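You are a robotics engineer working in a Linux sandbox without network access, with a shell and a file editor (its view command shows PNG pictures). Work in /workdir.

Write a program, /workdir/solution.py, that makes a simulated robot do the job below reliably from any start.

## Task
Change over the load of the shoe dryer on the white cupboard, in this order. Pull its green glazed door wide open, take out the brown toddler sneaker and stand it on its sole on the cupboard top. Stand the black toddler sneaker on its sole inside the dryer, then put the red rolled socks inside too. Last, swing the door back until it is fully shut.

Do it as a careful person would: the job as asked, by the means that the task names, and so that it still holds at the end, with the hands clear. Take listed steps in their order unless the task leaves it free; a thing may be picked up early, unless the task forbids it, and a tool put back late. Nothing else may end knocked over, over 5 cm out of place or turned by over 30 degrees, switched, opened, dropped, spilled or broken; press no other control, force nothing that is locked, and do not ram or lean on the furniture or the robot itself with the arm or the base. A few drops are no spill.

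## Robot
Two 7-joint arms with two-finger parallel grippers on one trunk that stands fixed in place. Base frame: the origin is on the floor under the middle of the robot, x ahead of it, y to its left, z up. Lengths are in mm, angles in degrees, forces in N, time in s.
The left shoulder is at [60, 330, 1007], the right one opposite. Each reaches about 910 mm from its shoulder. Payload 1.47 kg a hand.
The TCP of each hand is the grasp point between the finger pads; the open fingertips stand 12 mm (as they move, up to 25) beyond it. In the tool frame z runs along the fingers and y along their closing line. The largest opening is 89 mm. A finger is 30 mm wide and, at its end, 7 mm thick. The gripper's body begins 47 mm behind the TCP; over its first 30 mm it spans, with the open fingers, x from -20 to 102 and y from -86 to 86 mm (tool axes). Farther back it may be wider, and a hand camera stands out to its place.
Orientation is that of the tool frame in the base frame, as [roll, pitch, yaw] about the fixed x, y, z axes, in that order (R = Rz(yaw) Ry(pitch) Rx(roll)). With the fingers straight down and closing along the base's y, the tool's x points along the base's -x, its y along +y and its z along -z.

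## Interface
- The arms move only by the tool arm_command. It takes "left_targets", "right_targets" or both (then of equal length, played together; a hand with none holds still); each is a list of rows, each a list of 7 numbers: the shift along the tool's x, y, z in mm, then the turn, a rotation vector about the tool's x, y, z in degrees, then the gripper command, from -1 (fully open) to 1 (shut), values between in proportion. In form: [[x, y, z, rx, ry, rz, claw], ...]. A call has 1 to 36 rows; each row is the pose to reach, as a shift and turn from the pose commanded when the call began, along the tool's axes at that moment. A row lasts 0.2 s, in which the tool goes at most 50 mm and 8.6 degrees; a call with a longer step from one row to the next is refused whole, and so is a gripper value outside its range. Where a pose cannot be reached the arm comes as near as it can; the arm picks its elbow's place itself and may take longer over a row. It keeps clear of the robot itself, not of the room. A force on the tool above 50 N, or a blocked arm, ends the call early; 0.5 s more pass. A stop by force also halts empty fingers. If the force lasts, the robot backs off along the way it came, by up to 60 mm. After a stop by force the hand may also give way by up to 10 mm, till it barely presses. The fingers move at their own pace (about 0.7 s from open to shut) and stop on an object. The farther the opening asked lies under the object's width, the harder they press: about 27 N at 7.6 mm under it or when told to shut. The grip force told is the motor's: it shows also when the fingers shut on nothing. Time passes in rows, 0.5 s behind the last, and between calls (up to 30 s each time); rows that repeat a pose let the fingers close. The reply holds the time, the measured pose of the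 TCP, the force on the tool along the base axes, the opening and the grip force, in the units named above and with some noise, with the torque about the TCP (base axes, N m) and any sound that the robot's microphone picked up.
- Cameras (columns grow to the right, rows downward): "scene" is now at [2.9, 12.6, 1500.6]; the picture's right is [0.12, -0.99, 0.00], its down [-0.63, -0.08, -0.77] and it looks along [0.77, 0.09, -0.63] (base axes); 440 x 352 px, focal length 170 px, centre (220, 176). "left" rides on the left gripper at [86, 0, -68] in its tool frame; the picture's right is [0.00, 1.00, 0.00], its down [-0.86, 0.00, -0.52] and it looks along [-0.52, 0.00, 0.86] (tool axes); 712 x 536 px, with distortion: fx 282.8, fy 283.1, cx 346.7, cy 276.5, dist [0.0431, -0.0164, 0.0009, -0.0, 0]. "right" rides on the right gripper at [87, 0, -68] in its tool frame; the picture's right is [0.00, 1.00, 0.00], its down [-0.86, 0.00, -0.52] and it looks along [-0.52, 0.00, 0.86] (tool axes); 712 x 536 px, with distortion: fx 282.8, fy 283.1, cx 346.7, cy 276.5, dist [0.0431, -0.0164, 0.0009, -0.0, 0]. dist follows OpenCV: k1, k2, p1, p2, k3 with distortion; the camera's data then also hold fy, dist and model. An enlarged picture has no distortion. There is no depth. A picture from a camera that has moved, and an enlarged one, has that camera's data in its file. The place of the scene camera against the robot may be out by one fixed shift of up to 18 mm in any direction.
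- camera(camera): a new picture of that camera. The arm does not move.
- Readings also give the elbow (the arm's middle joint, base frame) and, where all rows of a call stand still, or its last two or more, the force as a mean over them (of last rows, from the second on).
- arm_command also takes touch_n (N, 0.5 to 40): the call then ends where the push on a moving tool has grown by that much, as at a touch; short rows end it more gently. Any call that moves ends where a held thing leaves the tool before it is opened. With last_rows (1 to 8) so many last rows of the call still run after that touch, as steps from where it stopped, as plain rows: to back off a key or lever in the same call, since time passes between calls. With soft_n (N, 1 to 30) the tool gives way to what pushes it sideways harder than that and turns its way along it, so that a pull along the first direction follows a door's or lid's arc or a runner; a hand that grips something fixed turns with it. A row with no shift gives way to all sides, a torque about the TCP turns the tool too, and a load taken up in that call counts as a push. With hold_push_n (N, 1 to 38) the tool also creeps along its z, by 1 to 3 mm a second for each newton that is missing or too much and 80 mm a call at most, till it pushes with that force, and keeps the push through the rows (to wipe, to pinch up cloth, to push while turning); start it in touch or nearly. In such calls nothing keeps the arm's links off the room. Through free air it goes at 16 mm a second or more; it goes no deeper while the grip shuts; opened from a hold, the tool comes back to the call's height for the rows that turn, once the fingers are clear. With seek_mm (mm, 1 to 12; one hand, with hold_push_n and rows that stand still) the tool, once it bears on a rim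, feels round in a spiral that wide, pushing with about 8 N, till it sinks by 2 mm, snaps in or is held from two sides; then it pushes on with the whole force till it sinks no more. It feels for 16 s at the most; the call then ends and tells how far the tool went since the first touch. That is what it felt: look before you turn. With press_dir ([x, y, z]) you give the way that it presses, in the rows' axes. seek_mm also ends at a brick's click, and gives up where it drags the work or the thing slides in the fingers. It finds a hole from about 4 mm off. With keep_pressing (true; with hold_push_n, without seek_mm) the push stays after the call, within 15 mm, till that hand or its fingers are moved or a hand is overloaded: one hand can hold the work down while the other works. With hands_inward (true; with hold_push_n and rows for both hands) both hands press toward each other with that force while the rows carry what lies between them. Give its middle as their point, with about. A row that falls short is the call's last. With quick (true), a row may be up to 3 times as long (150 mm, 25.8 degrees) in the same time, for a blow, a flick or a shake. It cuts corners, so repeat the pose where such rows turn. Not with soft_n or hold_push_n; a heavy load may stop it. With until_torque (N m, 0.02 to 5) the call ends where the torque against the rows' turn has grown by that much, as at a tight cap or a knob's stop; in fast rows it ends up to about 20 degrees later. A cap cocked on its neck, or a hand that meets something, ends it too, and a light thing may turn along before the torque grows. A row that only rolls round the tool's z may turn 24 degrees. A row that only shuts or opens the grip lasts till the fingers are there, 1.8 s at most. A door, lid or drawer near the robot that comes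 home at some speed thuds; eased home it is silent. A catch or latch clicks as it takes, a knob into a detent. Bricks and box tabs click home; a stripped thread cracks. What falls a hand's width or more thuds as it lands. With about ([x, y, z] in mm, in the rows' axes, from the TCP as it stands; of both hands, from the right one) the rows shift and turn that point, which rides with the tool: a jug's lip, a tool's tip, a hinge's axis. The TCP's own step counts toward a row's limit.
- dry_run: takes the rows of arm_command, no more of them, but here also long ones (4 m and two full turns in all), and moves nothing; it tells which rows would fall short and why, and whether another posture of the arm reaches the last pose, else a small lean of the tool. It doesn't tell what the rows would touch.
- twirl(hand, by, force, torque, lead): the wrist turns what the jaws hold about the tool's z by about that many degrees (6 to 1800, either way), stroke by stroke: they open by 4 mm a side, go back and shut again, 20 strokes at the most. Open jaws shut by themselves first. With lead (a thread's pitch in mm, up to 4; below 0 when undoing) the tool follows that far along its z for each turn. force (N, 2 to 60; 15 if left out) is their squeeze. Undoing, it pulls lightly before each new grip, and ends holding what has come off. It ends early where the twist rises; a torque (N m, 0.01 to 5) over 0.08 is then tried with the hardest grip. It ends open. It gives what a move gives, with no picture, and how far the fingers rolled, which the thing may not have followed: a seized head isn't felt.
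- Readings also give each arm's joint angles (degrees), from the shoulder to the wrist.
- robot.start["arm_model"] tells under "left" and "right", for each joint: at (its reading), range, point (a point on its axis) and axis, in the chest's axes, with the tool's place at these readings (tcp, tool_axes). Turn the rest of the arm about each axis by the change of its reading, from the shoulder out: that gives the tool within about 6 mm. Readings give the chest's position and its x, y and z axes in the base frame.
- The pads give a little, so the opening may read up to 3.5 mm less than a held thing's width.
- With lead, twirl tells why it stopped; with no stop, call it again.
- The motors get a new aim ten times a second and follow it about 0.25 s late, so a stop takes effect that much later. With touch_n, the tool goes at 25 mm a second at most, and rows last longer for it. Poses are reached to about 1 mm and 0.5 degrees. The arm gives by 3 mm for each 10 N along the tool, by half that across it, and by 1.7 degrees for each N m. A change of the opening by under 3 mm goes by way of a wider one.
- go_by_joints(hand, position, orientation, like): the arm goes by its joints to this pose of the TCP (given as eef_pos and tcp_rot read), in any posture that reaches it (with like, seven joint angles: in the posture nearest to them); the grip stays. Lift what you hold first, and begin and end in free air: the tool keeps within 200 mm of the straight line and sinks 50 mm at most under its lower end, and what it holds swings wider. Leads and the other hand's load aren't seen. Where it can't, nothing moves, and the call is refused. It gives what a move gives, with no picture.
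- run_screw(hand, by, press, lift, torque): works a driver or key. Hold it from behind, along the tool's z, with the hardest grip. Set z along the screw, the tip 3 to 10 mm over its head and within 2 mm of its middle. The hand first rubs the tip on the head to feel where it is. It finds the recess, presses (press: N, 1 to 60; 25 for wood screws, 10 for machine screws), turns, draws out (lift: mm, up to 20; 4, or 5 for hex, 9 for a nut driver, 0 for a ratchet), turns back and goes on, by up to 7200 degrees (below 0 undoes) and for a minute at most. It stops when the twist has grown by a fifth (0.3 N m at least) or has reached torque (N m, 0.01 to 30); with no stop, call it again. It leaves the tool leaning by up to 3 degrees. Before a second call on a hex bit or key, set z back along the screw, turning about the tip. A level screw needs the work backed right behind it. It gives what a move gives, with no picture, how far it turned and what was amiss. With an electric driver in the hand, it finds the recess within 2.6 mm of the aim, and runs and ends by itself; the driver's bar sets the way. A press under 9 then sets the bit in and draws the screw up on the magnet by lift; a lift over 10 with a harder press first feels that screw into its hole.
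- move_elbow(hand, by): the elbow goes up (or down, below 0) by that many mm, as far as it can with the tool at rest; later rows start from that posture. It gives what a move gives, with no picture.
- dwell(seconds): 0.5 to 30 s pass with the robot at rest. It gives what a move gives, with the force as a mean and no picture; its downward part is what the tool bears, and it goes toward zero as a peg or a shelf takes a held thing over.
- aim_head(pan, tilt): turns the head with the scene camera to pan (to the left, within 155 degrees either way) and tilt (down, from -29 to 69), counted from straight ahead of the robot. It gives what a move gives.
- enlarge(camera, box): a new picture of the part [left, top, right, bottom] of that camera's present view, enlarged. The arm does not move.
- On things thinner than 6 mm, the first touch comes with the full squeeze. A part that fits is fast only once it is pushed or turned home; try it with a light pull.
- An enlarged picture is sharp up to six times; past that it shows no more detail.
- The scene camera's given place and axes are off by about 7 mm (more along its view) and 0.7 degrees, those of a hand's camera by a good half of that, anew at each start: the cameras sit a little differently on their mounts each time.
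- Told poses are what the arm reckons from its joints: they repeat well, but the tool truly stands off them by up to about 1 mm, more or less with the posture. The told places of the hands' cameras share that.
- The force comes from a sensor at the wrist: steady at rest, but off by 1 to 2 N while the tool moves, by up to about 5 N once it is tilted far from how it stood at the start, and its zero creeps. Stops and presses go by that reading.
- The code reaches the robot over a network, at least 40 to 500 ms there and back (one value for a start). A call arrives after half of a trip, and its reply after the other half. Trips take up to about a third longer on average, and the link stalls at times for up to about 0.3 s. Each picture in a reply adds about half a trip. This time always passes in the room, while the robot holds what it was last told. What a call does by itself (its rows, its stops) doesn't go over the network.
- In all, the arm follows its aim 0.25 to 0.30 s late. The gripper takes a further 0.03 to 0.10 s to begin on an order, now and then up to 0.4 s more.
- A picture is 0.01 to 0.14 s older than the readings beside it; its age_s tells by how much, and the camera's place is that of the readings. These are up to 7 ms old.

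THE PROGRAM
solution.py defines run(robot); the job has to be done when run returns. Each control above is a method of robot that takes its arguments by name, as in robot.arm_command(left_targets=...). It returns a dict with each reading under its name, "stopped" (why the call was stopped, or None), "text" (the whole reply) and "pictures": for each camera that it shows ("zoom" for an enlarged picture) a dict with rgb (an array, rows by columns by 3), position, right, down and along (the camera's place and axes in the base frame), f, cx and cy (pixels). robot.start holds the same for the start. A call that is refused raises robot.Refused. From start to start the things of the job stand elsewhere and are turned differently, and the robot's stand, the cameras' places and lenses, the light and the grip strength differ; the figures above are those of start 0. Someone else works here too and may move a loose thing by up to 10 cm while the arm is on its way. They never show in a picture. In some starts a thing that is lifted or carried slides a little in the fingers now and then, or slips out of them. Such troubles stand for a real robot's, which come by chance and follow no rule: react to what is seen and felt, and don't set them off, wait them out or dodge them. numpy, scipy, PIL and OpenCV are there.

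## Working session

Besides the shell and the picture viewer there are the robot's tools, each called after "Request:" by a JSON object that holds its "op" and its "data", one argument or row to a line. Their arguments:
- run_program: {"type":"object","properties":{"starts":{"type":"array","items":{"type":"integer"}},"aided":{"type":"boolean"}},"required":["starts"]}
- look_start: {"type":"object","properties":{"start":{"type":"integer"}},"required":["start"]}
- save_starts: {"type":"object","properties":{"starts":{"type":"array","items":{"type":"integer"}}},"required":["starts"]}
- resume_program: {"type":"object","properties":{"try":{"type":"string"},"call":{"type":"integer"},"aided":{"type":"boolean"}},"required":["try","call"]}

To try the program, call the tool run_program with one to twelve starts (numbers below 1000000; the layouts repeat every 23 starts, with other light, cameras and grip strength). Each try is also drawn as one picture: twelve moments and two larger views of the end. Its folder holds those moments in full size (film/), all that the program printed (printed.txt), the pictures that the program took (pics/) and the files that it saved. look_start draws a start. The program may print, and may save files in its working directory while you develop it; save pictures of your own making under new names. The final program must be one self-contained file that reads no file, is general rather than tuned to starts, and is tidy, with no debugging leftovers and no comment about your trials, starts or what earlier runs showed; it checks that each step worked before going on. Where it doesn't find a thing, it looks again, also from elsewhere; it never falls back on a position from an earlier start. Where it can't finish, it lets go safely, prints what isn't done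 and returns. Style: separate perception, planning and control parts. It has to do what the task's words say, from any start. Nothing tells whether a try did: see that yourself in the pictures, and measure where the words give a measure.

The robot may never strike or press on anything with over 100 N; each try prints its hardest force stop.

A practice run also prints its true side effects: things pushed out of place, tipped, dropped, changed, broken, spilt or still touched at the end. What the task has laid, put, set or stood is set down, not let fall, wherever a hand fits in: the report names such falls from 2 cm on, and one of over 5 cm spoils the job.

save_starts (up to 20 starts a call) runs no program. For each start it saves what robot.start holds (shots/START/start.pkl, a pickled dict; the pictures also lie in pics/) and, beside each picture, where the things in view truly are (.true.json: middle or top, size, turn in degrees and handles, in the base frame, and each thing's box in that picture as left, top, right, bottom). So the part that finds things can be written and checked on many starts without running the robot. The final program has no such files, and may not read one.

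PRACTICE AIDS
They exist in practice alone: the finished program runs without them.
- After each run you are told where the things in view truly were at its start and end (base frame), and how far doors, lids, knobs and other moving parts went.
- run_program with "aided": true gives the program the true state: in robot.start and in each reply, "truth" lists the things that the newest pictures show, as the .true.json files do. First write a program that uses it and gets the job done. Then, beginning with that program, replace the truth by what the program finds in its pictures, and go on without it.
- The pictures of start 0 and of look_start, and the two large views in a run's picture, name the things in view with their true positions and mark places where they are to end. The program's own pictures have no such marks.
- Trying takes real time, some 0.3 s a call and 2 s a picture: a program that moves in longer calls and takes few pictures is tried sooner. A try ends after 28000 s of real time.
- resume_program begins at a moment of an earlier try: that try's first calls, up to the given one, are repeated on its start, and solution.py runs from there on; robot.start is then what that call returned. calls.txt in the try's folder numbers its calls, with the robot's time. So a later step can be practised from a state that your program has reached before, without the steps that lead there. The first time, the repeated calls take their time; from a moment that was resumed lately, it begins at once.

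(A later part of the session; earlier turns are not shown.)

```bash
cd /workdir; cat dev/src/40_pictures.py dev/src/42_survey.py dev/src/44_things.py
```

```text
# ======================================================================================
# Perception: pictures
# ======================================================================================

class Picture:
    """An undistorted picture in channels that hardly depend on the light and the colour cast.

    light is the log of the brightness; red (against green) and yellow (against blue) are log
    ratios that vanish on white; green is the plain excess of green. eye is the camera's pose,
    and clear marks the pixels that show the room rather than the own hand.
    """

    def __init__(self, camera, data, opening=OPEN):
        self.camera, self.opening = camera, opening
        self.told = shift(*data['position'])
        self.told[:3, :3] = np.c_[data['right'], data['down'], data['along']]
        self.eye = self.told
        self.tool = self.told @ invert(CAMERA_MOUNT) if camera in HANDS else None
        self.focal = np.array([data['f'], data.get('fy', data['f'])], float)
        self.centre = np.array([data['cx'], data['cy']], float) - 0.5
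        self.size = np.array(data['rgb'].shape[1::-1])
        rgb, self.inside = self._undistorted(data)
        logs = np.log(rgb + 6)
        self.light = logs.mean(2)
        bright = self.light > np.percentile(self.light, 60)
        red, yellow = logs[..., 0] - logs[..., 1], logs[..., 1] - logs[..., 2]
        cast = np.median(red[bright])
        self.red, self.yellow = red - cast, yellow - np.median(yellow[bright])
        self.green = np.exp(logs[..., 1] - np.median(self.light[bright])) * (1 - np.exp(self.red))
        self.clear = self.inside if self.tool is None else self.inside & ~self._own_hand()

    def _undistorted(self, data):
        matrix = np.r_[np.c_[np.diag(self.focal), self.centre], [[0, 0, 1]]]
        maps = cv2.initUndistortRectifyMap(matrix, np.array(data.get('dist', np.zeros(5)), float),
                                           None, matrix, tuple(self.size.tolist()), cv2.CV_32FC1)
        rgb = cv2.remap(np.float32(data['rgb']), *maps, cv2.INTER_LINEAR, None, cv2.BORDER_REPLICATE)
        source = np.stack(maps, -1)
        return cv2.GaussianBlur(rgb, (0, 0), 1.0), ((source > 1) & (source < self.size - 2)).all(-1)

    def _own_hand(self):
        """The pixels that the fingers and the gripper's body may cover."""
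        mask = np.zeros(self.size[::-1], np.uint8)
        mask[int(0.87 * self.size[1]):] = 1
        fingers = finger_balls(self.opening)
        spokes = np.r_[np.eye(3), -np.eye(3)]
        points = fingers.centres[:, None] + (fingers.radii[:, None, None] + 4) * spokes
        for side, part in product((0, 1), (slice(0, 7), slice(5, 10), slice(7, None))):
            pixels = self.pixels(transform(self.tool, points[side::2][part].reshape(-1, 3)))
            cv2.fillConvexPoly(mask, cv2.convexHull(np.int32(pixels)), 1)
        return cv2.dilate(mask, np.ones((13, 13), np.uint8)) > 0

    def project(self, local):
        """Pixels of points in the camera's frame."""
        return local[..., :2] / np.maximum(local[..., 2:], 10.0) * self.focal + self.centre

    def pixels(self, points):
        return self.project(transform(invert(self.eye), points))

    def rays(self, pixels):
        """Lines of sight in the base frame, each one mm deep."""
        flat = (pixels - self.centre) / self.focal
        return flat @ self.eye[:3, :2].T + self.eye[:3, 2]

    @staticmethod
    def sample(channel, pixels, outside=0.0):
        return map_coordinates(channel, [pixels[..., 1], pixels[..., 0]], np.float32, 1, cval=outside)

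    def shows(self, points, blinds):
        """Which points lie in the picture, behind neither the own hand nor one of the blinds."""
        origin = self.eye[:3, 3]
        shown = self.sample(self.clear, self.pixels(points)) > 0.99
        shown &= (points - origin) @ self.eye[:3, 2] > 20
        for blind in blinds:
            shown &= blind.entry(origin, points - origin) > 0.985
        return shown


# ======================================================================================
# Perception: the furniture, and how the cameras sit
# ======================================================================================

X, Y, Z = np.eye(3)
MOUNT_ERRORS = {'scene': (15, 15, 15, 0.8, 0.8, 0.8), 'right': (4, 4, 4, 0.4, 0.4, 0.4),
                'left': (4, 4, 4, 0.4, 0.4, 0.4)}


@dataclass
class Matches:
    """Points of a body and where a picture shows them: on lines with these normals."""
    points: np.ndarray
    pixels: np.ndarray
    normals: np.ndarray
    sought: int

    def misses(self, picture, body_in_camera):
        told = picture.project(transform(body_in_camera, self.points))
        return ((told - self.pixels) * self.normals).sum(1)


class Edges:
    """Straight edges of a body, as points, and how they look in a picture.

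    A segment is two ends and the normals of the two faces that meet in it. look takes the values
    of a channel inside, on and outside an edge to a strength, which is 1 for a faint edge.
    With outline, an edge counts only where just one of its faces is turned to the camera.
    """

    def __init__(self, segments, spacing, channel, look, spread=2, outline=True):
        rows = []
        for a, b, first, second in np.array(segments, float):
            length = np.linalg.norm(b - a)
            count = int(np.ceil(length / spacing))
            rows += [(a + (i + 0.5) / count * (b - a), (b - a) / length, first, second)
                     for i in range(count)]
        self.points, self.along, self.first, self.second = np.swapaxes(rows, 0, 1)
        self.channel, self.look, self.spread, self.outline = channel, look, spread, outline

    def seen(self, picture, pose, blinds):
        """For poses of the body: its points' pixels, the outward normals there, and which count."""
        points = transform(pose, self.points)
        pixels = picture.pixels(points)
        along = picture.pixels(transform(pose, self.points + self.along)) - pixels
        outward = picture.pixels(transform(pose, self.points + self.first + self.second)) - pixels
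        normals = along[..., ::-1] * (1, -1) / (np.linalg.norm(along, axis=-1, keepdims=True) + 1e-9)
        normals *= np.sign((normals * outward).sum(-1, keepdims=True))
        to_eye = transform(invert(pose), picture.eye[:3, 3])[..., None, :] - self.points
        facing = [(to_eye * face).sum(-1) > 0 for face in (self.first, self.second)]
        counts = facing[0] ^ facing[1] if self.outline else facing[0] | facing[1]
        return pixels, normals, counts if blinds is None else counts & picture.shows(points, blinds)

    def strength(self, picture, pixels, normals):
        channel, along = getattr(picture, self.channel), normals[..., ::-1] * (1, -1)
        return self.look(*[sum(picture.sample(channel, pixels + across * normals + step * along)
                               for step in (-3, 0, 3)) / 3
                           for across in (-self.spread, 0, self.spread)])

    def support(self, picture, poses, blinds):
        """For each pose of the body, on how many of its points the picture shows an edge."""
        pixels, normals, counts = self.seen(picture, poses, blinds)
        return (np.tanh(self.strength(picture, pixels, normals).clip(-0.5) / 2) * counts).sum(-1)

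    def match(self, picture, pose, blinds, reach):
        """The Matches within reach (mm) of where the edges are expected."""
        pixels, normals, counts = self.seen(picture, pose, blinds)
        points, pixels, normals = self.points[counts], pixels[counts], normals[counts]
        depth = transform(invert(picture.eye) @ pose, points)[:, 2:]
        offsets = np.clip(reach * picture.focal[0] / depth, 3, 30) * np.linspace(-1, 1, 41)
        spots = pixels[:, None] + offsets[..., None] * normals[:, None]
        strength = self.strength(picture, spots, normals[:, None])
        best = (strength * np.linspace(-1, 1, 41) ** 2 * -0.5 + strength).argmax(1)
        near = np.abs(offsets - np.take_along_axis(offsets, best[:, None], 1)) < 3
        peak = (strength * near).max(1)
        weights = np.maximum(strength - 0.6 * peak[:, None], 0) * near + 1e-9
        found = (spots * weights[..., None]).sum(1) / weights.sum(1, keepdims=True)
        good = (peak > 1) & (best % 40 > 0)
        return Matches(points[good], found[good], normals[good], len(points))


def door_edges():
    """The rims of the green frame, front and back, outside and round the window."""
    segments, bevel = [], 1.5
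    outer = (bevel - DRYER_WIDTH, -bevel), (DOOR_BOTTOM + bevel, DOOR_TOP - bevel)
    faces = (bevel, -X), (DOOR_THICKNESS - bevel, X)
    for (ys, zs), out in (outer, 1), (WINDOW, -1):
        for (x, face), (i, sign) in product(faces, ((0, -out), (1, out))):
            segments += [((x, ys[i], zs[0] + 8), (x, ys[i], zs[1] - 8), face, sign * Y),
                         ((x, ys[0] + 8, zs[i]), (x, ys[1] - 8, zs[i]), face, sign * Z)]
    return Edges(segments, 14.0, 'green', lambda inside, _, outside: (inside - outside) / 0.025)


def finger_edges():
    """The outline of the open fingers' pads, in the tool frame."""
    segments, tip, near, far = [], finger_linkage(OPEN)[2], 14.0, -15.0
    for side in (1, -1):
        y, back = side * OPEN / 2, side * (OPEN / 2 + 7.5)
        segments += [((near, y + side * 2, tip), (near, back - side * 2, tip), X, Z),
                     ((near - 5, y, tip), (far + 5, y, tip), -side * Y, Z),
                     ((far, y, tip - 4), (far, y, tip - 26), -side * Y, -X),
                     ((near, back, tip - 2), (near, back, tip - 12), side * Y, X)]
    return Edges(segments, 2.0, 'light', lambda inside, _, outside: (outside - inside) / 0.25)


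DOOR_EDGES, FINGER_EDGES = door_edges(), finger_edges()
SEAM = Edges([((-1, 25, TOP), (-1, 800, TOP), Z, -X)], 14.0, 'light',
             lambda inside, on, outside: (np.minimum(inside, outside) - on) / 0.025, 4, False)
RIGHT_RIM = Edges([((10, 0, TOP), (380, 0, TOP), Z, -Y)], 12.0, 'light',
                  lambda inside, _, outside: (inside - outside) / 0.08, 2, False)


def find_dryer(picture):
    """The rough pose of the shut dryer, from the green frame of its door; None if not in view."""
    (right, left), (low, high) = WINDOW
    shares = np.linspace(0.1, 0.9, 5)

    def ring(ys, zs):
        return np.array([(0, y, np.interp(s, (0, 1), zs)) for y in ys for s in shares]
                        + [(0, np.interp(s, (0, 1), ys), z) for z in zs for s in shares])

    frame = ring(((right - DRYER_WIDTH) / 2, left / 2), ((low + DOOR_BOTTOM) / 2, (high + DOOR_TOP) / 2))
    beside = np.r_[ring((right + 30, left - 30), (low + 35, high - 35)),
                   ring((-DRYER_WIDTH - 35, 35), (DOOR_BOTTOM - 40, DOOR_TOP + 35))]
    green = cv2.GaussianBlur(np.clip(-picture.red / 0.15, 0, 1), (0, 0), 1.5)
    x, y = np.array(list(product(range(350, 1100, 12), range(-500, 1000, 12)))).T
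    best, score = None, 0.4
    for yaw in range(-70, 71, 5):
        poses = planar(x, y, 0, yaw)
        on = picture.sample(green, picture.pixels(transform(poses, frame))).mean(1)
        poses, on = poses[on > score], on[on > score]
        scores = on - picture.sample(green, picture.pixels(transform(poses, beside))).mean(1)
        if scores.max(initial=0) > score:
            best, score = poses[scores.argmax()], scores.max()
    return best


def find_cupboard(pictures, room):
    """The rough pose of the cupboard under the dryer, from its front seam and right rim, or None."""
    pose, pivot = room.dryer @ shift(y=-DRYER_WIDTH - 200), shift(y=DRYER_WIDTH)
    x, yaw = np.array(list(product(np.arange(-150, 100, 2.0), np.arange(-20, 20, 0.5)))).T
    blinds = [Box(room.dryer, (0, -DRYER_WIDTH, TOP), (DRYER_DEPTH, 0, DRYER_TOP))]
    for edges, steps in ((SEAM, pivot @ planar(x, 0, 0, yaw) @ invert(pivot)),
                         (RIGHT_RIM, shift(y=np.arange(-350, 80, 1.5)))):
        poses = pose @ steps
        support = np.concatenate([sum(edges.support(picture, part, blinds) for picture in pictures)
                                  for part in np.array_split(poses, 20)])
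        if support.max() < 8:
            return None
        pose = poses[support.argmax()]
    return pose


def find_door_angle(picture, room):
    """The door's angle as the picture shows it, or None."""
    angles = np.arange(-2, 114, 0.25)
    support = DOOR_EDGES.support(picture, room.door(angles), room.casing())
    return angles[support.argmax()] if support.max() > 12 else None


class Survey:
    """Fits the furniture and the cameras' mounts to the edges in the pictures taken so far."""

    BODY_EDGES = {'dryer': [DOOR_EDGES], 'cupboard': [SEAM, RIGHT_RIM]}

    def __init__(self):
        self.mounts = {camera: np.zeros(6) for camera in MOUNT_ERRORS}
        self.bodies = {name: np.eye(4) for name in self.BODY_EDGES}
        self.found = []

    def place(self, picture):
        picture.eye = picture.told @ small_motion(self.mounts[picture.camera])
        return picture

    def calibrate(self, picture):
        """Correct the mount of a hand's camera by its open fingers, as long as that tells more."""
        known = sum(len(matches.points) for other, body, matches in self.found
                    if body == 'tool' and other.camera == picture.camera)
        if picture.camera in HANDS and picture.opening > OPEN - 1 and known < 120:
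            self._fit(picture, 'tool', (7, 4, 2.5),
                      lambda reach: [FINGER_EDGES.match(picture, picture.tool, None, reach)])
        return self.place(picture)

    def add(self, picture, body, guess, doubt, blinds):
        """Fit the shut dryer or the cupboard, which stands within doubt (mm) of the guess.

        Tells whether the picture bears the fit out; if not, the picture is left aside.
        """
        before, groups = (self.mounts, self.bodies, self.found), self.BODY_EDGES[body]
        steps = np.linspace(-doubt, doubt, 41)
        poses = shift(*np.array(list(product(steps, steps))).T) @ guess
        support = sum(edges.support(self.place(picture), poses, ()) for edges in groups)
        self.bodies = {**self.bodies, body: poses[support.argmax()]}
        fitted = self._fit(picture, body, (14, 9, 6), lambda reach: [
            edges.match(picture, self.bodies[body], blinds, reach) for edges in groups])
        relative = invert(self.place(picture).eye) @ self.bodies[body]
        if all((np.abs(matches.misses(picture, relative)) < 1.5).sum() > max(8, 0.45 * matches.sought)
               for matches in fitted):
            return True
        self.mounts, self.bodies, self.found = before
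        return False

    def _fit(self, picture, body, reaches, match):
        earlier = self.found
        for reach in reaches:
            self.place(picture)
            fitted = match(reach)
            self.found = earlier + [(picture, body, matches) for matches in fitted]
            self._solve()
        return fitted

    def _solve(self):
        start, errors = self.bodies, np.ravel(list(MOUNT_ERRORS.values()))

        def unpack(values):
            bodies = {name: pose @ planar(x, y, 0, yaw) for (name, pose), (x, y, yaw)
                      in zip(start.items(), values[:6].reshape(2, 3))}
            return bodies, dict(zip(MOUNT_ERRORS, values[6:].reshape(-1, 6)))

        def misses(values):
            bodies, mounts = unpack(values)
            mounts = {camera: small_motion(mount) for camera, mount in mounts.items()}
            pixels = np.concatenate([
                matches.misses(picture, invert(picture.told @ mounts[picture.camera])
                               @ bodies.get(body, picture.tool))
                for picture, body, matches in self.found])
            return np.r_[0.4 * pixels / (1 + pixels ** 2) ** 0.25, values[:6] / 80, values[6:] / errors]

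        values = np.r_[np.zeros(6), np.ravel(list(self.mounts.values()))]
        self.bodies, self.mounts = unpack(least_squares(misses, values, method='lm', max_nfev=600).x)


# ======================================================================================
# Perception: the loose things
# ======================================================================================

IN_VIEW, PARTLY_IN_VIEW, AGREES = 0.7, 0.5, 0.45


def shoe_rings(sections):
    """Rings of points from rows (x, right, left, foot, shoulder, top right, top left, top)."""
    x, right, left, foot, shoulder, top_right, top_left, top = np.array(sections, float).T
    outline = [(right, foot), (right, shoulder), (top_right, top), (top_left, top),
               (left, shoulder), (left, foot)]
    return np.stack([np.c_[x, y, z] for y, z in outline], 1)


def roll_rings(length, width, height, middle):
    angles = np.linspace(0, 2 * np.pi, 12, endpoint=False)
    return np.array([np.c_[0 * angles + x, width / 2 * np.cos(angles), middle + height / 2 * np.sin(angles)]
                     for x in (-length / 2, length / 2)])


# The coloured part of each thing, without the margins that planning adds.
OUTLINES = {
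    BROWN: shoe_rings([(-65, -9, 10, 1, 20, -6, 7, 57), (-57, -18, 20, 1, 20, -14, 14, 55),
                       (-29, -21, 21, 1, 17, -15, 18, 52), (-7, -22, 21, 1, 12, -9, 7, 61),
                       (11, -27, 27, 1, 11, -6, 5, 47), (38, -28, 30, 2, 13, -10, 10, 32),
                       (56, -18, 24, 3, 14, -8, 11, 28), (65, -4, 9, 3, 14, -4, 5, 21)]),
    BLACK: shoe_rings([(-65, -9, 5, 14, 21, -8, 7, 60), (-55, -19, 14, 16, 21, -15, 14, 53),
                       (-28, -21, 18, 16, 22, -16, 17, 50), (-9, -22, 19, 15, 20, -9, 13, 59),
                       (15, -27, 24, 13, 22, -8, 7, 47), (39, -26, 29, 13, 20, -13, 12, 34),
                       (57, -18, 24, 15, 19, -11, 11, 27), (66, -7, 11, 17, 23, -5, 6, 25)]),
    SOCKS: roll_rings(82, 56, 51, 29),
}


def ramp(values, middle, width):
    return np.clip((values - middle) / width, -1, 1)


def closed(channel, size, form=cv2.MORPH_ELLIPSE):
    """The channel without the dark parts that are narrower than size."""
    return cv2.morphologyEx(channel, cv2.MORPH_CLOSE,
                            cv2.getStructuringElement(form, (int(size) // 2 * 2 + 1,) * 2))


def colour_evidence(picture, name, scale):
    """For each pixel, from -1 to 1, whether it shows the thing; scale is in pixels per mm.

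    It is 0 where the pixel shows one of the other things, which may stand in front.
    """
    red, yellow = (cv2.GaussianBlur(channel, (0, 0), 1.0) for channel in (picture.red, picture.yellow))
    socks = ramp(red - yellow, 0.38, 0.12)
    brown = np.minimum(ramp(red + yellow, 0.24, 0.1), -socks)
    light = closed(picture.light, 18 * scale)
    around = closed(light, 100 * scale, cv2.MORPH_RECT)
    black = np.minimum(ramp(around - light, 0.7, 0.3), ramp(-red - yellow, -0.35, 0.1))
    evidence = {SOCKS: socks, BROWN: brown, BLACK: black}
    own = evidence.pop(name)
    return np.where(np.maximum(*evidence.values()) > 0, np.maximum(own, 0), own)


def rim_evidence(picture, scale, usable):
    """A field whose sum over a patch tells how sharply the picture brightens across its rim."""
    light = cv2.GaussianBlur(closed(picture.light, 10 * scale), (0, 0), max(1.5 * scale, 1.0))
    slopes = [np.tanh(slope * scale / 0.15) * usable for slope in np.gradient(light)]
    return 20 * scale * sum(np.gradient(slope, axis=axis) for axis, slope in enumerate(slopes))


class Sighting:
    """What one picture tells about one thing that is about at the given point."""

    def __init__(self, picture, room, name, near):
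        self.picture, self.name, self.rings = picture, name, OUTLINES[name]
        origin = picture.eye[:3, 3]
        depth = max((near - origin) @ picture.eye[:3, 2], 80.0)
        self.scale = picture.focal[0] / depth
        coarse = np.stack(np.meshgrid(*(np.arange(1.5, size, 4) for size in picture.size)), -1)
        rays = picture.rays(coarse)
        backdrop = replace(room.back_wall(), low=(CUPBOARD_DEPTH - 50, -50, TOP))
        casing, door, surface = (np.min([solid.entry(origin, rays) for solid in solids], 0) for solids
                                 in (room.casing(), room.door_solids(), room.surfaces() + [backdrop]))
        floor = np.minimum((RACK + 20 - origin[2]) / np.minimum(rays[..., 2], -1e-3), depth - 40)
        visible = picture.clear & ~self._fine(np.minimum(casing, door) < floor)
        cluttered = self._fine(np.minimum(casing, surface) >= door)
        evidence = colour_evidence(picture, name, self.scale)
        self.evidence = np.float32(np.where(cluttered, np.minimum(evidence, 0), evidence) * visible)
        self.field = self.evidence
        if name == BLACK:
            self.field = np.float32(self.field + rim_evidence(picture, self.scale, visible & ~cluttered))

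    def _fine(self, mask):
        grown = cv2.dilate(np.uint8(mask), np.ones((3, 3), np.uint8))
        return cv2.resize(grown, tuple(self.picture.size.tolist()), interpolation=cv2.INTER_NEAREST) > 0

    def silhouette(self, pose, margin=0):
        """The mask of the thing's coloured part, and the part of the picture that it lies in."""
        pixels = self.picture.pixels(transform(pose, self.rings))
        low = np.clip(pixels.min((0, 1)) - margin, 0, self.picture.size - 2).astype(int)
        high = np.clip(pixels.max((0, 1)) + margin + 2, low + 1, self.picture.size).astype(int)
        mask = np.zeros((high - low)[::-1], np.uint8)
        corners = np.int32((pixels - low) * 8)
        for i in range(len(corners) - 1):
            cv2.fillConvexPoly(mask, cv2.convexHull(corners[i:i + 2].reshape(-1, 2)), 1, shift=3)
        return mask, np.s_[low[1]:high[1], low[0]:high[0]]

    def score(self, pose):
        """The evidence inside the silhouette, as an area in square mm."""
        mask, part = self.silhouette(pose)
        return float(np.vdot(self.field[part], mask)) / self.scale ** 2

    def judge(self, pose):
        """The share of the thing that is in view, and how well that part agrees, up to 1."""
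        margin = int(15 * self.scale) + 1
        mask, part = self.silhouette(pose, margin)
        outline = self.picture.pixels(transform(pose, self.rings.reshape(-1, 3)))
        whole = cv2.contourArea(cv2.convexHull(np.float32(outline)))
        band = cv2.dilate(mask, np.ones((2 * margin + 1,) * 2, np.uint8)) - mask
        evidence = self.evidence[part]
        told = (mask * (evidence != 0)).sum()
        wrong = (mask * (evidence < 0)).sum() + (band * (evidence > 0)).sum()
        return told / whole, 1 - wrong / max(told, 1)

    def seeds(self, room):
        """Rough places of the thing, from the largest patches of its colour."""
        patches = cv2.morphologyEx(np.uint8(self.evidence > 0), cv2.MORPH_OPEN,
                                   np.ones((int(10 * self.scale) + 1,) * 2, np.uint8))
        _, _, stats, middles = cv2.connectedComponentsWithStats(patches)
        origin, places = self.picture.eye[:3, 3], []
        for i in np.argsort(-stats[1:, cv2.CC_STAT_AREA])[:6] + 1:
            ray = self.picture.rays(middles[i])
            for level in (TOP, RACK):
                place = origin + ray * (level + 35 - origin[2]) / min(ray[2], -1e-3)
                if room.level_at(place) == level and stats[i, cv2.CC_STAT_AREA] > 500 * self.scale ** 2:
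                    places.append(shift(*place[:2], level))
        return places


def climb(score, pose, steps):
    """The best pose near the given one and its score, by ever shorter shifts and turns."""
    best = score(pose)
    for step in steps:
        moves = [planar(*move) for sign in (step, -step) for move in (
            (sign, 0, 0, 0), (0, sign, 0, 0), (0, 0, 0, 1.5 * sign))]
        for _ in range(8):
            scores = [score(pose @ move) for move in moves]
            if max(scores) <= best:
                break
            pose, best = pose @ moves[np.argmax(scores)], max(scores)
    return best, pose


def refine(sighting, pose):
    """The best score and pose near the given one, either way round."""
    return max((climb(sighting.score, start, (8, 4, 2, 1)) for start in (pose, pose @ turn('z', 180))),
               key=lambda fit: fit[0])


def search_thing(picture, room, name):
    """The pose of the thing, wherever the picture shows it on the cupboard or the rack, or None."""
    origin, along = picture.eye[:3, 3], picture.eye[:3, 2]
    middle = origin + along * np.clip((origin[2] - TOP) / max(-along[2], 0.1), 200, 500)
    found = []
    for seed in Sighting(picture, room, name, middle).seeds(room):
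        sighting = Sighting(picture, room, name, seed[:3, 3] + (0, 0, 30))
        rough = [climb(sighting.score, seed @ turn('z', yaw), (12, 6)) for yaw in range(0, 360, 45)]
        for _, pose in sorted(rough, key=lambda fit: -fit[0])[:3]:
            score, pose = refine(sighting, pose)
            in_view, agreement = sighting.judge(pose)
            if (in_view > PARTLY_IN_VIEW and agreement > AGREES and room.level_at(pose[:3, 3]) == pose[2, 3]
                    and SHAPES[name].balls.at(pose).gap(room.casing()) > -8):
                found.append((score, pose))
    return max(found, key=lambda fit: fit[0], default=(0, None))[1]


def observe(picture, room, name):
    """The room with the thing where the picture shows it, and whether the picture does show it.

    A thing that is gone from its place and is not seen elsewhere drops out of the room.
    """
    known = room.things.get(name)
    if known is not None:
        sighting = Sighting(picture, room, name, known[:3, 3] + (0, 0, 30))
        in_view, agreement = sighting.judge(known)
        if in_view < PARTLY_IN_VIEW or (in_view < IN_VIEW and agreement > 0):
            return room, False
        _, pose = climb(sighting.score, known, (4, 2, 1)) if name == SOCKS else refine(sighting, known)
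        if max(separation(known, pose)) < 10 and sighting.judge(pose)[1] > AGREES:
            return room.with_thing(name, pose), True
    pose = search_thing(picture, room, name)
    return (room.without(name), False) if pose is None else (room.with_thing(name, pose), True)
```

```bash
cd /workdir; cat dev/src/50_motion_planning.py dev/src/52_door_planning.py dev/src/54_carry_planning.py
```

```text
# ======================================================================================
# Planning: motions of an arm
# ======================================================================================

ARM_MARGIN = 8.0
FREE_MARGIN = 22.0


@dataclass
class Leg:
    """A stretch of the tool's way, with what the arm has to keep clear of on it.

    The riding solids are given in the tool's frame and move with it.
    """
    waypoints: list
    opening: float
    solids: list
    riding: tuple = ()

    def poses(self):
        return subdivide(self.waypoints)


@dataclass
class Motion:
    """Named legs that one hand runs one after the other, from a given posture.

    hold is the tool's pose in the frame of what it handles.
    """
    hand: str
    posture: np.ndarray
    legs: dict
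    cost: float
    hold: np.ndarray = None


def robot_gap(hand, frames, opening, other_joints):
    """Least distance of the arm from the stand, its own shoulder and the other arm."""
    arm = ARMS[hand]
    other = ARMS[HANDS[hand == HANDS[0]]]
    other_frames = other.frames(other_joints)
    grip, other_grip = hand_balls(opening), PALM.at(other_frames[7])
    grip = Balls(grip.centres[::2], grip.radii[::2] + 10).at(frames[..., 7, :, :])
    far, near = arm.balls(frames, (4, 5)), arm.balls(frames, (0, 1))
    moving, other_arm = arm.balls(frames, (2, 3, 4, 5)), other.balls(other_frames)
    return np.min([grip.gap(STAND, 45.0), moving.gap(STAND, 45.0), grip.gap_to_balls(near),
                   far.gap_to_balls(near), grip.gap_to_balls(other_arm),
                   moving.gap_to_balls(other_arm), grip.gap_to_balls(other_grip),
                   moving.gap_to_balls(other_grip)], 0)


def fit_posture(hand, legs, other_joints, tries=20):
    """The Motion with the best first posture from which the arm runs the legs, or None."""
    arm = ARMS[hand]
    ways = {name: leg.poses() for name, leg in legs.items()}
    if max(arm.overreach(poses).max() for poses in ways.values()) > -4:
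        return None
    first = arm.postures(next(iter(ways.values()))[0])
    first = first[arm.strain(first) < 200]
    first = first[::max(1, len(first) // tries)]
    joints, strain, gap = first, np.zeros(len(first)), np.full(len(first), 40.0)
    for name, leg in legs.items():
        if not len(first):
            return None
        path, kept = arm.follow(joints, ways[name])
        first, path, strain, gap = first[kept], path[kept], strain[kept], gap[kept]
        if not len(first):
            return None
        frames = arm.frames(path)
        bulk = arm.balls(frames)
        gap = np.minimum(gap, bulk.gap(leg.solids, 40.0).min(1))
        gap = np.minimum(gap, bulk.at(invert(ways[name])).gap(leg.riding, 40.0).min(1))
        gap = np.minimum(gap, robot_gap(hand, frames[:, ::2], leg.opening, other_joints).min(1) - 5)
        strain = np.maximum(strain, arm.strain(path).max(1))
        kept = gap > ARM_MARGIN
        first, joints, strain, gap = first[kept], path[kept, -1], strain[kept], gap[kept]
    if not len(first):
        return None
    cost = strain / 10 + (40 - gap) / 3
    return Motion(hand, first[cost.argmin()], legs, cost.min())


def plan_retreat(room, hand, pose, opening):
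    """The end of the roomiest short way by which a hand draws back from where it is."""
    def roominess(end):
        gaps = hand_balls(opening).at(subdivide([pose, end], 10)).gap(room.solids(), 30.0)
        return gaps.min() + gaps.mean() - 100 * (ARMS[hand].overreach(end) > -4)

    outward = -room.dryer[:3, 0]
    directions = -pose[:3, 2], Z, outward + Z, outward + 0.3 * Z
    return max((moved(pose, 80 * way / np.linalg.norm(way)) for way in directions), key=roominess)


class RoutePlanner:
    """Finds a way by the joints through free air for an empty hand, by growing two trees."""

    def __init__(self, hand, opening, solids, other_joints, start, goal):
        self.hand, self.arm, self.opening = hand, ARMS[hand], opening
        self.solids, self.other_joints = solids, other_joints
        self.ends = np.array([start, goal])
        self.end_gaps = self.gaps(self.ends)

    def gaps(self, joints):
        frames = self.arm.frames(joints)
        return np.min([hand_balls(self.opening).at(frames[..., 7, :, :]).gap(self.solids, 40.0),
                       self.arm.balls(frames).gap(self.solids, 40.0) + 8,
                       robot_gap(self.hand, frames, self.opening, self.other_joints) + 8], 0)

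    def advance(self, a, b):
        """How far the line is clear: by the margin, or near an end by the gap that it has."""
        line = np.linspace(a, b, int(np.abs(b - a).max() / 2.5) + 2)
        ramps = 0.5 * np.abs(line[:, None] - self.ends).max(2)
        needed = np.minimum((self.end_gaps - 2 + ramps).min(1), FREE_MARGIN)
        blocked = np.flatnonzero(self.gaps(line) < needed)
        return line[max(0, blocked[0] - 2)] if len(blocked) else b

    def clear(self, a, b):
        return np.array_equal(self.advance(a, b), b)

    def route(self):
        """Postures from start to goal with clear lines between them, or None."""
        if self.clear(*self.ends):
            return list(self.ends)
        random = np.random.default_rng(0)
        trees = [[[end]] for end in self.ends]
        for attempt in range(1200):
            side = attempt % 2
            centre = (self.ends[side], self.ends[side], PARKED, EASY_POSTURE)[random.integers(4)]
            target = random.normal(centre, random.uniform(8, 45), 7)
            if self.arm.leeway(target) < 0:
                continue
            branch = self._grow(trees[side], target)
            meeting = self._grow(trees[1 - side], branch[-1])
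            if np.array_equal(meeting[-1], branch[-1]):
                path = branch + meeting[-2::-1]
                return self._shortened(path[::-1] if side else path)
        return None

    def _grow(self, tree, target):
        nearest = min(tree, key=lambda branch: np.linalg.norm(branch[-1] - target))
        reached = self.advance(nearest[-1], target)
        if np.array_equal(reached, nearest[-1]):
            return nearest
        tree.append(nearest + [reached])
        return tree[-1]

    def _shortened(self, path):
        for _ in range(2):
            path = [joints for a, b in zip(path, path[1:])
                    for joints in np.linspace(a, b, 4)[:-1]] + path[-1:]
            kept = [0]
            while kept[-1] < len(path) - 1:
                onward = range(len(path) - 1, kept[-1] + 1, -1)
                kept.append(next((i for i in onward if self.clear(path[kept[-1]], path[i])),
                                 kept[-1] + 1))
            path = [path[i] for i in kept][::-1]
        return path

    def hops(self, a, b):
        """The line cut into pieces on which the tool goes nearly straight."""
        for count in range(1, 12):
            cuts = np.linspace(a, b, count + 1)
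            if all(self._nearly_straight(*piece) for piece in zip(cuts, cuts[1:])):
                break
        return list(cuts[1:])

    def _nearly_straight(self, a, b):
        points = self.arm.tool(np.linspace(a, b, 9))[:, :3, 3]
        bow = np.linalg.norm(points - np.linspace(points[0], points[-1], 9), axis=1).max()
        sag = min(points[0, 2], points[-1, 2]) - points[:, 2].min()
        return bow < 80 and sag < 20 and np.abs(b - a).max() < 75


# ======================================================================================
# Planning: the door
# ======================================================================================

AJAR, WIDE_OPEN = 35.0, 104.0
HANDLE_OPENING, EDGE_OPENING, EDGE_PLAY = 50.0, 70.0, 5.0


def backed_off(pose, distance):
    return pose @ shift(z=-distance)


def door_arc(room, hold, start, end):
    return list(room.door(np.linspace(start, end, int(abs(end - start) / 2.5) + 2)) @ hold)


def door_legs(room, hold, start, end, openings):
    """Reach a hold on the door, take it from the angle start to end, and leave it."""
    arc = door_arc(room, hold, start, end)
    fixed = room.surfaces() + room.walls() + room.thing_solids()
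    riding = [replace(solid, pose=invert(arc[0]) @ solid.pose) for solid in room.door_solids(start)]
    wide, narrow = openings
    return {'reach': Leg([backed_off(arc[0], 70), arc[0]], wide, fixed + room.door_solids(start)),
            'swing': Leg(arc, narrow, fixed, riding),
            'leave': Leg([arc[-1], backed_off(arc[-1], 70)], wide, fixed + room.door_solids(end))}


def door_motion(room, hand, hold, start, end, openings):
    """The Motion for one hold on the door, or None."""
    legs = door_legs(room, hold, start, end, openings)
    swing = legs['swing']
    for leg in legs.values():
        poses = leg.poses()
        if (hand_balls(leg.opening).at(poses).gap(swing.solids).min() < 15
                or PALM.at(poses).gap(leg.solids).min() < 12):
            return None
    leaf_gap = min(hand_balls(opening).gap(swing.riding[:1], 18.0) for opening in openings)
    motion = leaf_gap > 3 and fit_posture(hand, legs, PARKED)
    return motion and replace(motion, hold=hold, cost=motion.cost - leaf_gap / 4)


def cheapest(motions):
    return min((motion for motion in motions if motion), key=lambda m: m.cost, default=None)


def plan_handle(room, start, end):
    """Move the door by its handle."""
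    attitudes = ((15, 0), (30, 0), (35, 180), (45, 180))
    holds = [backed_off(shift(*HANDLE) @ pointing(heading, pitch) @ turn('z', roll), 6)
             for heading, (pitch, roll) in product((-15, 0, 15, 30), attitudes)]
    return cheapest(door_motion(room, hand, hold, start, end, (HANDLE_OPENING, 12.0))
                    for hand, hold in product(HANDS, holds))


def plan_edge(room, start, end):
    """Move the door with the fingers astride its top edge."""
    holds = [shift(DOOR_THICKNESS / 2, -radius, DOOR_TOP - 8) @ pointing(heading, pitch)
             for radius, (heading, pitch) in product(
                 (200, 250, 300), ((90, 60), (90, 90), (90, 120), (-90, 60), (-90, 90)))]
    openings = EDGE_OPENING, DOOR_THICKNESS + 2 * EDGE_PLAY
    return cheapest(door_motion(room, hand, hold, start, end, openings)
                    for hand, hold in product(HANDS, holds))


# ======================================================================================
# Planning: picking up and setting down
# ======================================================================================

HAND_MARGIN = 6.0
SURFACE_ALLOWANCE = 3.0
LIFT = 20.0
FAILURE_COST = 6.0
OPENINGS = OPEN, 76.0
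SLIGHT_SKEW, MOST_SKEW = 21.0, 45.0
GRIP_HEIGHTS = {BROWN: (26, 40), BLACK: (26, 47), SOCKS: (30, 43)}


@dataclass
class Grasps:
    """Poses of the tool in a thing's frame: square to it, and askew about those parents.

    The flat ones among the square grasps fit under the dryer's ceiling.
    """
    square: np.ndarray
    square_cost: np.ndarray
    flat: np.ndarray
    poses: np.ndarray
    parent: np.ndarray
    opening: np.ndarray
    skew: np.ndarray
    cost: np.ndarray


@dataclass
class Transfer:
    """A way to take a thing from one pose to another."""
    name: str
    start: np.ndarray
    goal: np.ndarray
    motion: Motion
    cost: float
    grasp: int

    def sweep(self):
        """The room that the hand and the thing need for it, without the way on high."""
        reach, carry = self.motion.legs['reach'], self.motion.legs['carry']
        hands = hand_balls(reach.opening).at(subdivide(reach.waypoints[-2:], 30))
        ends = SHAPES[self.name].balls.at(np.array([self.goal]))
        leaving = hand_balls(OPEN).at(carry.waypoints[-1][None])
        parts = hands, ends, leaving
        return Balls(np.vstack([part.centres.reshape(-1, 3) for part in parts]),
                     np.hstack([np.tile(part.radii, len(part.centres)) for part in parts]))


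def crowding(gap, wanted):
    """Cost of a gap: none from the wanted one on, and endless under the hand's margin."""
    cost = 8 * np.clip((wanted - gap) / (wanted - HAND_MARGIN), 0, 1) ** 2
    return np.where(gap < HAND_MARGIN, np.inf, cost)


def varied(poses, costs, count):
    """Indices of cheap poses that differ from each other."""
    costs, chosen = np.array(costs), []
    while len(chosen) < count and np.isfinite(costs.min()):
        chosen.append(costs.argmin())
        best = poses[chosen[-1]]
        apart = np.linalg.norm(poses[:, :3, 3] - best[:3, 3], axis=1)
        costs[apart + 1.5 * np.abs(wrap(yaw_of(poses) - yaw_of(best))) < 35] = np.inf
    return chosen


def make_grasps(name):
    """Grasps across the width of a thing that stands as it should."""
    shape, (lowest, highest) = SHAPES[name], GRIP_HEIGHTS[name]
    body = [shape.solid(np.eye(4))]
    square, square_cost, flat, rows = [], [], [], []
    for heading, pitch, x in product((0, 180), (20, 33, 45, 58, 72, 90, 110), (-34, -17, 0, 15, 30)):
        attitude = pointing(heading, pitch)
        top = np.interp(x, shape.sections[:, 0], shape.sections[:, 5])
        heights = [height for height in np.arange(lowest, min(highest, top - 12), 4)
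                   if PALM.at(shift(x, 0, height) @ attitude).gap(body) > 5]
        if not heights or abs(x) > shape.length / 2 - 25:
            continue
        height = heights[0]
        for yaw, roll, opening in product((0, 10, -10, 20, -20, 30, -30), (0, 12, -12, 24, -24),
                                          OPENINGS):
            pose = planar(x, 0, height + abs(roll) / 2, yaw) @ turn('x', roll) @ attitude
            rows.append((pose, len(square), opening, np.hypot(yaw, 1.3 * roll)))
        square.append(shift(x, 0, height) @ attitude)
        square_cost.append((x / 11) ** 2 + (height - lowest) / 3 + max(0, 40 - pitch) / 8)
        flat.append(pitch <= 45)
    poses, parent, opening, skew = map(np.array, zip(*rows))
    play = np.zeros(len(poses))
    for width in OPENINGS:
        play[opening == width] = hand_balls(width).at(poses[opening == width]).gap(body)
    cost = np.array(square_cost)[parent] + (skew / 9) ** 2 + 0.1 * np.maximum(10 - play, 0) ** 2
    keep = (play > 3) & (poses[:, 2, 3] < highest + 4)
    return Grasps(np.array(square), np.array(square_cost), np.array(flat), poses[keep],
                  parent[keep], opening[keep], skew[keep], cost[keep])


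GRASPS = {name: make_grasps(name) for name in SHAPES}


class CarryPlanner:
    """Plans how a hand takes one thing from where it is to one of several goals."""

    def __init__(self, room, name):
        self.room, self.name, self.start = room, name, room.things[name]
        self.shape, self.grasps = SHAPES[name], GRASPS[name]
        self.surfaces, self.obstacles = room.surfaces(), room.without(name).obstacles()
        self.solids = self.surfaces + self.obstacles
        self.known_ways = {}

    def hand_gaps(self, poses, opening):
        balls = hand_balls(opening).at(poses)
        return balls.gap(self.obstacles, 25.0), balls.gap(self.surfaces, 5.0) + SURFACE_ALLOWANCE

    def stance_costs(self, poses, opening, hands=HANDS):
        """For each hand, what it costs to have the tool at these poses."""
        reach = {hand: ARMS[hand].overreach(poses) for hand in hands}
        near = np.min(list(reach.values()), 0) < -8
        cost = np.full(len(poses), np.inf)
        beside, below = self.hand_gaps(poses[near], opening)
        cost[near] = crowding(beside, 25) + crowding(below, HAND_MARGIN + 1) / 4
        return {hand: cost + np.where(over < -8, np.maximum(over + 50, 0) / 8, np.inf)
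                for hand, over in reach.items()}

    def pick_costs(self, chosen):
        grasps = self.grasps
        costs = {hand: np.full(len(grasps.cost), np.inf) for hand in HANDS}
        for opening in OPENINGS:
            these = chosen & (grasps.opening == opening)
            for hand, cost in self.stance_costs(self.start @ grasps.poses[these], opening).items():
                costs[hand][these] = cost + grasps.cost[these]
        return costs

    def options(self, goals, goal_costs, most_skew):
        """Rows (cost, hand, grasp, goal) at whose two ends the hand fits, cheapest first."""
        grasps, found = self.grasps, []
        under_ceiling = self.room.in_dryer(self.start) or self.room.in_dryer(goals[0])
        picks = self.pick_costs((grasps.skew <= most_skew)
                                & (grasps.flat[grasps.parent] | (not under_ceiling)))
        goal_costs = goal_costs + np.abs(wrap(yaw_of(goals) - yaw_of(self.start))) / 60
        for parent, square in enumerate(grasps.square):
            family = np.flatnonzero(grasps.parent == parent)
            hands = [hand for hand in HANDS if np.isfinite(picks[hand][family]).any()]
            places = hands and self.stance_costs(goals @ square, OPENINGS[-1], hands)
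            for hand in hands:
                place = places[hand] + goal_costs + FAILURE_COST * self.room.failed[self.name, parent]
                for grasp, goal in product(family[np.argsort(picks[hand][family])[:5]],
                                           varied(goals, place, 14)):
                    found.append((picks[hand][grasp] + place[goal], hand, grasp, goal))
        return sorted(row for row in found if np.isfinite(row[0]))

    def way_out(self, hand, hold, thing, opening):
        """The Leg by which the open hand leaves the thing for free air, or None."""
        key = hand, hold.tobytes(), opening
        if key not in self.known_ways:
            leg = self._clear_way_out(hand, hold, thing, opening)
            self.known_ways[key] = leg and fit_posture(hand, {'out': leg}, PARKED, 10) and leg
        return self.known_ways[key]

    def _clear_way_out(self, hand, hold, thing, opening):
        backward = -hold[:3, 2] * (1, 1, 0)
        along = thing[:3, 0] * np.sign(backward @ thing[:3, 0] + 1e-6)
        homeward = (ARMS[hand].shoulder - hold[:3, 3]) * (1, 1, 0)
        homeward /= np.linalg.norm(homeward)
        body = [self.shape.solid(thing)]
        inside = self.room.in_dryer(thing)
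        steps = [-hold[:3, 2] * 60, along * 45 + (0, 0, 45), along * 60 + (0, 0, 25), (0, 0, 60)]
        for step, drift in product(steps[inside:], (0, 30)):
            first = moved(hold, step)
            last = (self.in_front(first, np.zeros((1, 3)), 10) if inside
                    else moved(first, homeward * drift + (0, 0, max(0, TOP + 125 - first[2, 3]))))
            poses = subdivide([hold, first, last], 10)
            if (ARMS[hand].overreach(poses).max() < -6
                    and np.min(self.hand_gaps(poses, opening)) > HAND_MARGIN - 1
                    and hand_balls(opening).at(poses).gap(body).min() > 2.5):
                return Leg([hold, first, last], opening, self.solids)
        return None

    def in_front(self, pose, points, gap):
        """The pose drawn back from the dryer till its points are that far before its mouth."""
        depth = transform(invert(self.room.dryer) @ pose, points)[:, 0].max()
        return moved(pose, self.room.dryer[:3, 0] * min(0, DOOR_THICKNESS - gap - depth))

    def routes_on_top(self, start, goal):
        for height in (LIFT, 90):
            a, b = moved(start, (0, 0, height)), moved(goal, (0, 0, height))
            yield [start, a, b, goal]
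            halfway = moved(a, (b[:3, 3] - a[:3, 3]) / 2)
            yield [start, a, halfway, b, goal]

    def routes_out(self, inner, outer):
        """Poses of the thing from the rack round the dryer's corner to the cupboard top."""
        across = self.room.dryer[:3, 1]
        raised = moved(inner, (0, 0, LIFT))
        for height, gap, early in product((RACK + LIFT, TOP + 90), (20, 60), (0.0, 0.5, 1.0)):
            above = moved(outer, (0, 0, height - outer[2, 3]))
            gates = []
            for pose, side, share in ((raised, -335, 0.0), (above, -450, early)):
                gate = np.array(pose)
                gate[:3, :3] = blend(inner, outer, share)[:3, :3]
                offset = side - transform(invert(self.room.dryer), pose[:3, 3])[1]
                gates.append(self.in_front(moved(gate, across * offset), self.shape.points, gap))
            drawn = self.in_front(raised, self.shape.points, gap)
            beside = self.in_front(above, self.shape.points, gap)
            yield [inner, raised, blend(raised, drawn, 0.6), *gates, above, outer]
            yield [inner, raised, blend(raised, drawn, 0.6), *gates, beside, above, outer]

    def routes(self, start, goal):
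        """Lists of the thing's poses from start to goal, the lowest and shortest first."""
        inside = self.room.in_dryer(start), self.room.in_dryer(goal)
        if inside == (True, False):
            return self.routes_out(start, goal)
        if inside == (False, True):
            return (route[::-1] for route in self.routes_out(goal, start))
        return self.routes_on_top(start, goal)

    def route_clear(self, hand, route, hold):
        things = subdivide(route, 15)
        if ARMS[hand].overreach(things @ hold).max() > -4:
            return False
        gaps = self.shape.balls.at(things).gap(self.obstacles, 30.0)
        ramp = 3.0 * np.arange(len(gaps))
        needed = np.minimum(np.minimum(gaps[0] + ramp - 6, gaps[-1] + ramp[::-1] - 6), 12)
        return ((gaps > needed).all()
                and np.min(self.hand_gaps(things[2:] @ hold, self.shape.width)) > HAND_MARGIN)

    def realise(self, hand, square, goal, way_in, way_out):
        """The Motion for one option, or None. A thing gripped askew comes square to the fingers."""
        routes = self.routes(way_in.waypoints[0] @ invert(square), goal)
        for route in islice((r for r in routes if self.route_clear(hand, r, square)), 2):
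            legs = {'reach': replace(way_in, waypoints=way_in.waypoints[::-1]),
                    'carry': replace(way_in, waypoints=[pose @ square for pose in route]),
                    'leave': way_out}
            motion = fit_posture(hand, legs, PARKED)
            if motion:
                return replace(motion, hold=square)
        return None

    def plan(self, goals, goal_costs, most_skew):
        """The best Transfer found, or None."""
        found, tried = [], Counter()
        options = self.options(goals, goal_costs, most_skew) if len(goals) else []
        for cost, hand, grasp, index in options:
            if len(found) == 3 or tried.total() >= 60 or (found and cost > found[0].cost):
                break
            parent, goal = self.grasps.parent[grasp], goals[index]
            square = self.grasps.square[parent]
            keys = (hand, 'grasp', parent), (hand, 'goal', index)
            if any(tried[key] >= 3 for key in keys):
                continue
            way_in = self.way_out(hand, self.start @ self.grasps.poses[grasp], self.start,
                                  self.grasps.opening[grasp])
            way_out = way_in and (self.way_out(hand, goal @ square, goal, OPENINGS[0])
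                                  or self.way_out(hand, goal @ square, goal, OPENINGS[1]))
            if way_out:
                tried.update(keys)
                motion = self.realise(hand, square, goal, way_in, way_out)
                if motion:
                    found.append(Transfer(self.name, self.start, goal, motion,
                                          cost + motion.cost / 2, parent))
        return cheapest(found)

    def adjusted(self, transfer):
        """The Transfer fitted to where the things now are, or None if it does not fit any more."""
        if max(separation(transfer.start, self.start)) > 15:
            return None
        change, legs = self.start @ invert(transfer.start), dict(transfer.motion.legs)
        (hover, *descent), route = legs['reach'].waypoints, legs['carry'].waypoints
        legs['reach'] = replace(legs['reach'], waypoints=[hover, *(change @ descent)])
        legs['carry'] = replace(legs['carry'], waypoints=[*(change @ route[:2]), *route[2:]])
        carried = legs['carry'].poses()
        gaps = [self.hand_gaps(leg.poses(), leg.opening)[0].min() for leg in (legs['reach'], legs['leave'])]
        gaps += [self.hand_gaps(carried, self.shape.width)[0].min(),
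                 self.shape.balls.at(carried[3:] @ invert(transfer.motion.hold)).gap(self.obstacles).min()]
        if min(gaps) < 1 or ARMS[transfer.motion.hand].overreach(carried).max() > 0:
            return None
        return replace(transfer, start=self.start, motion=replace(transfer.motion, legs=legs))
```

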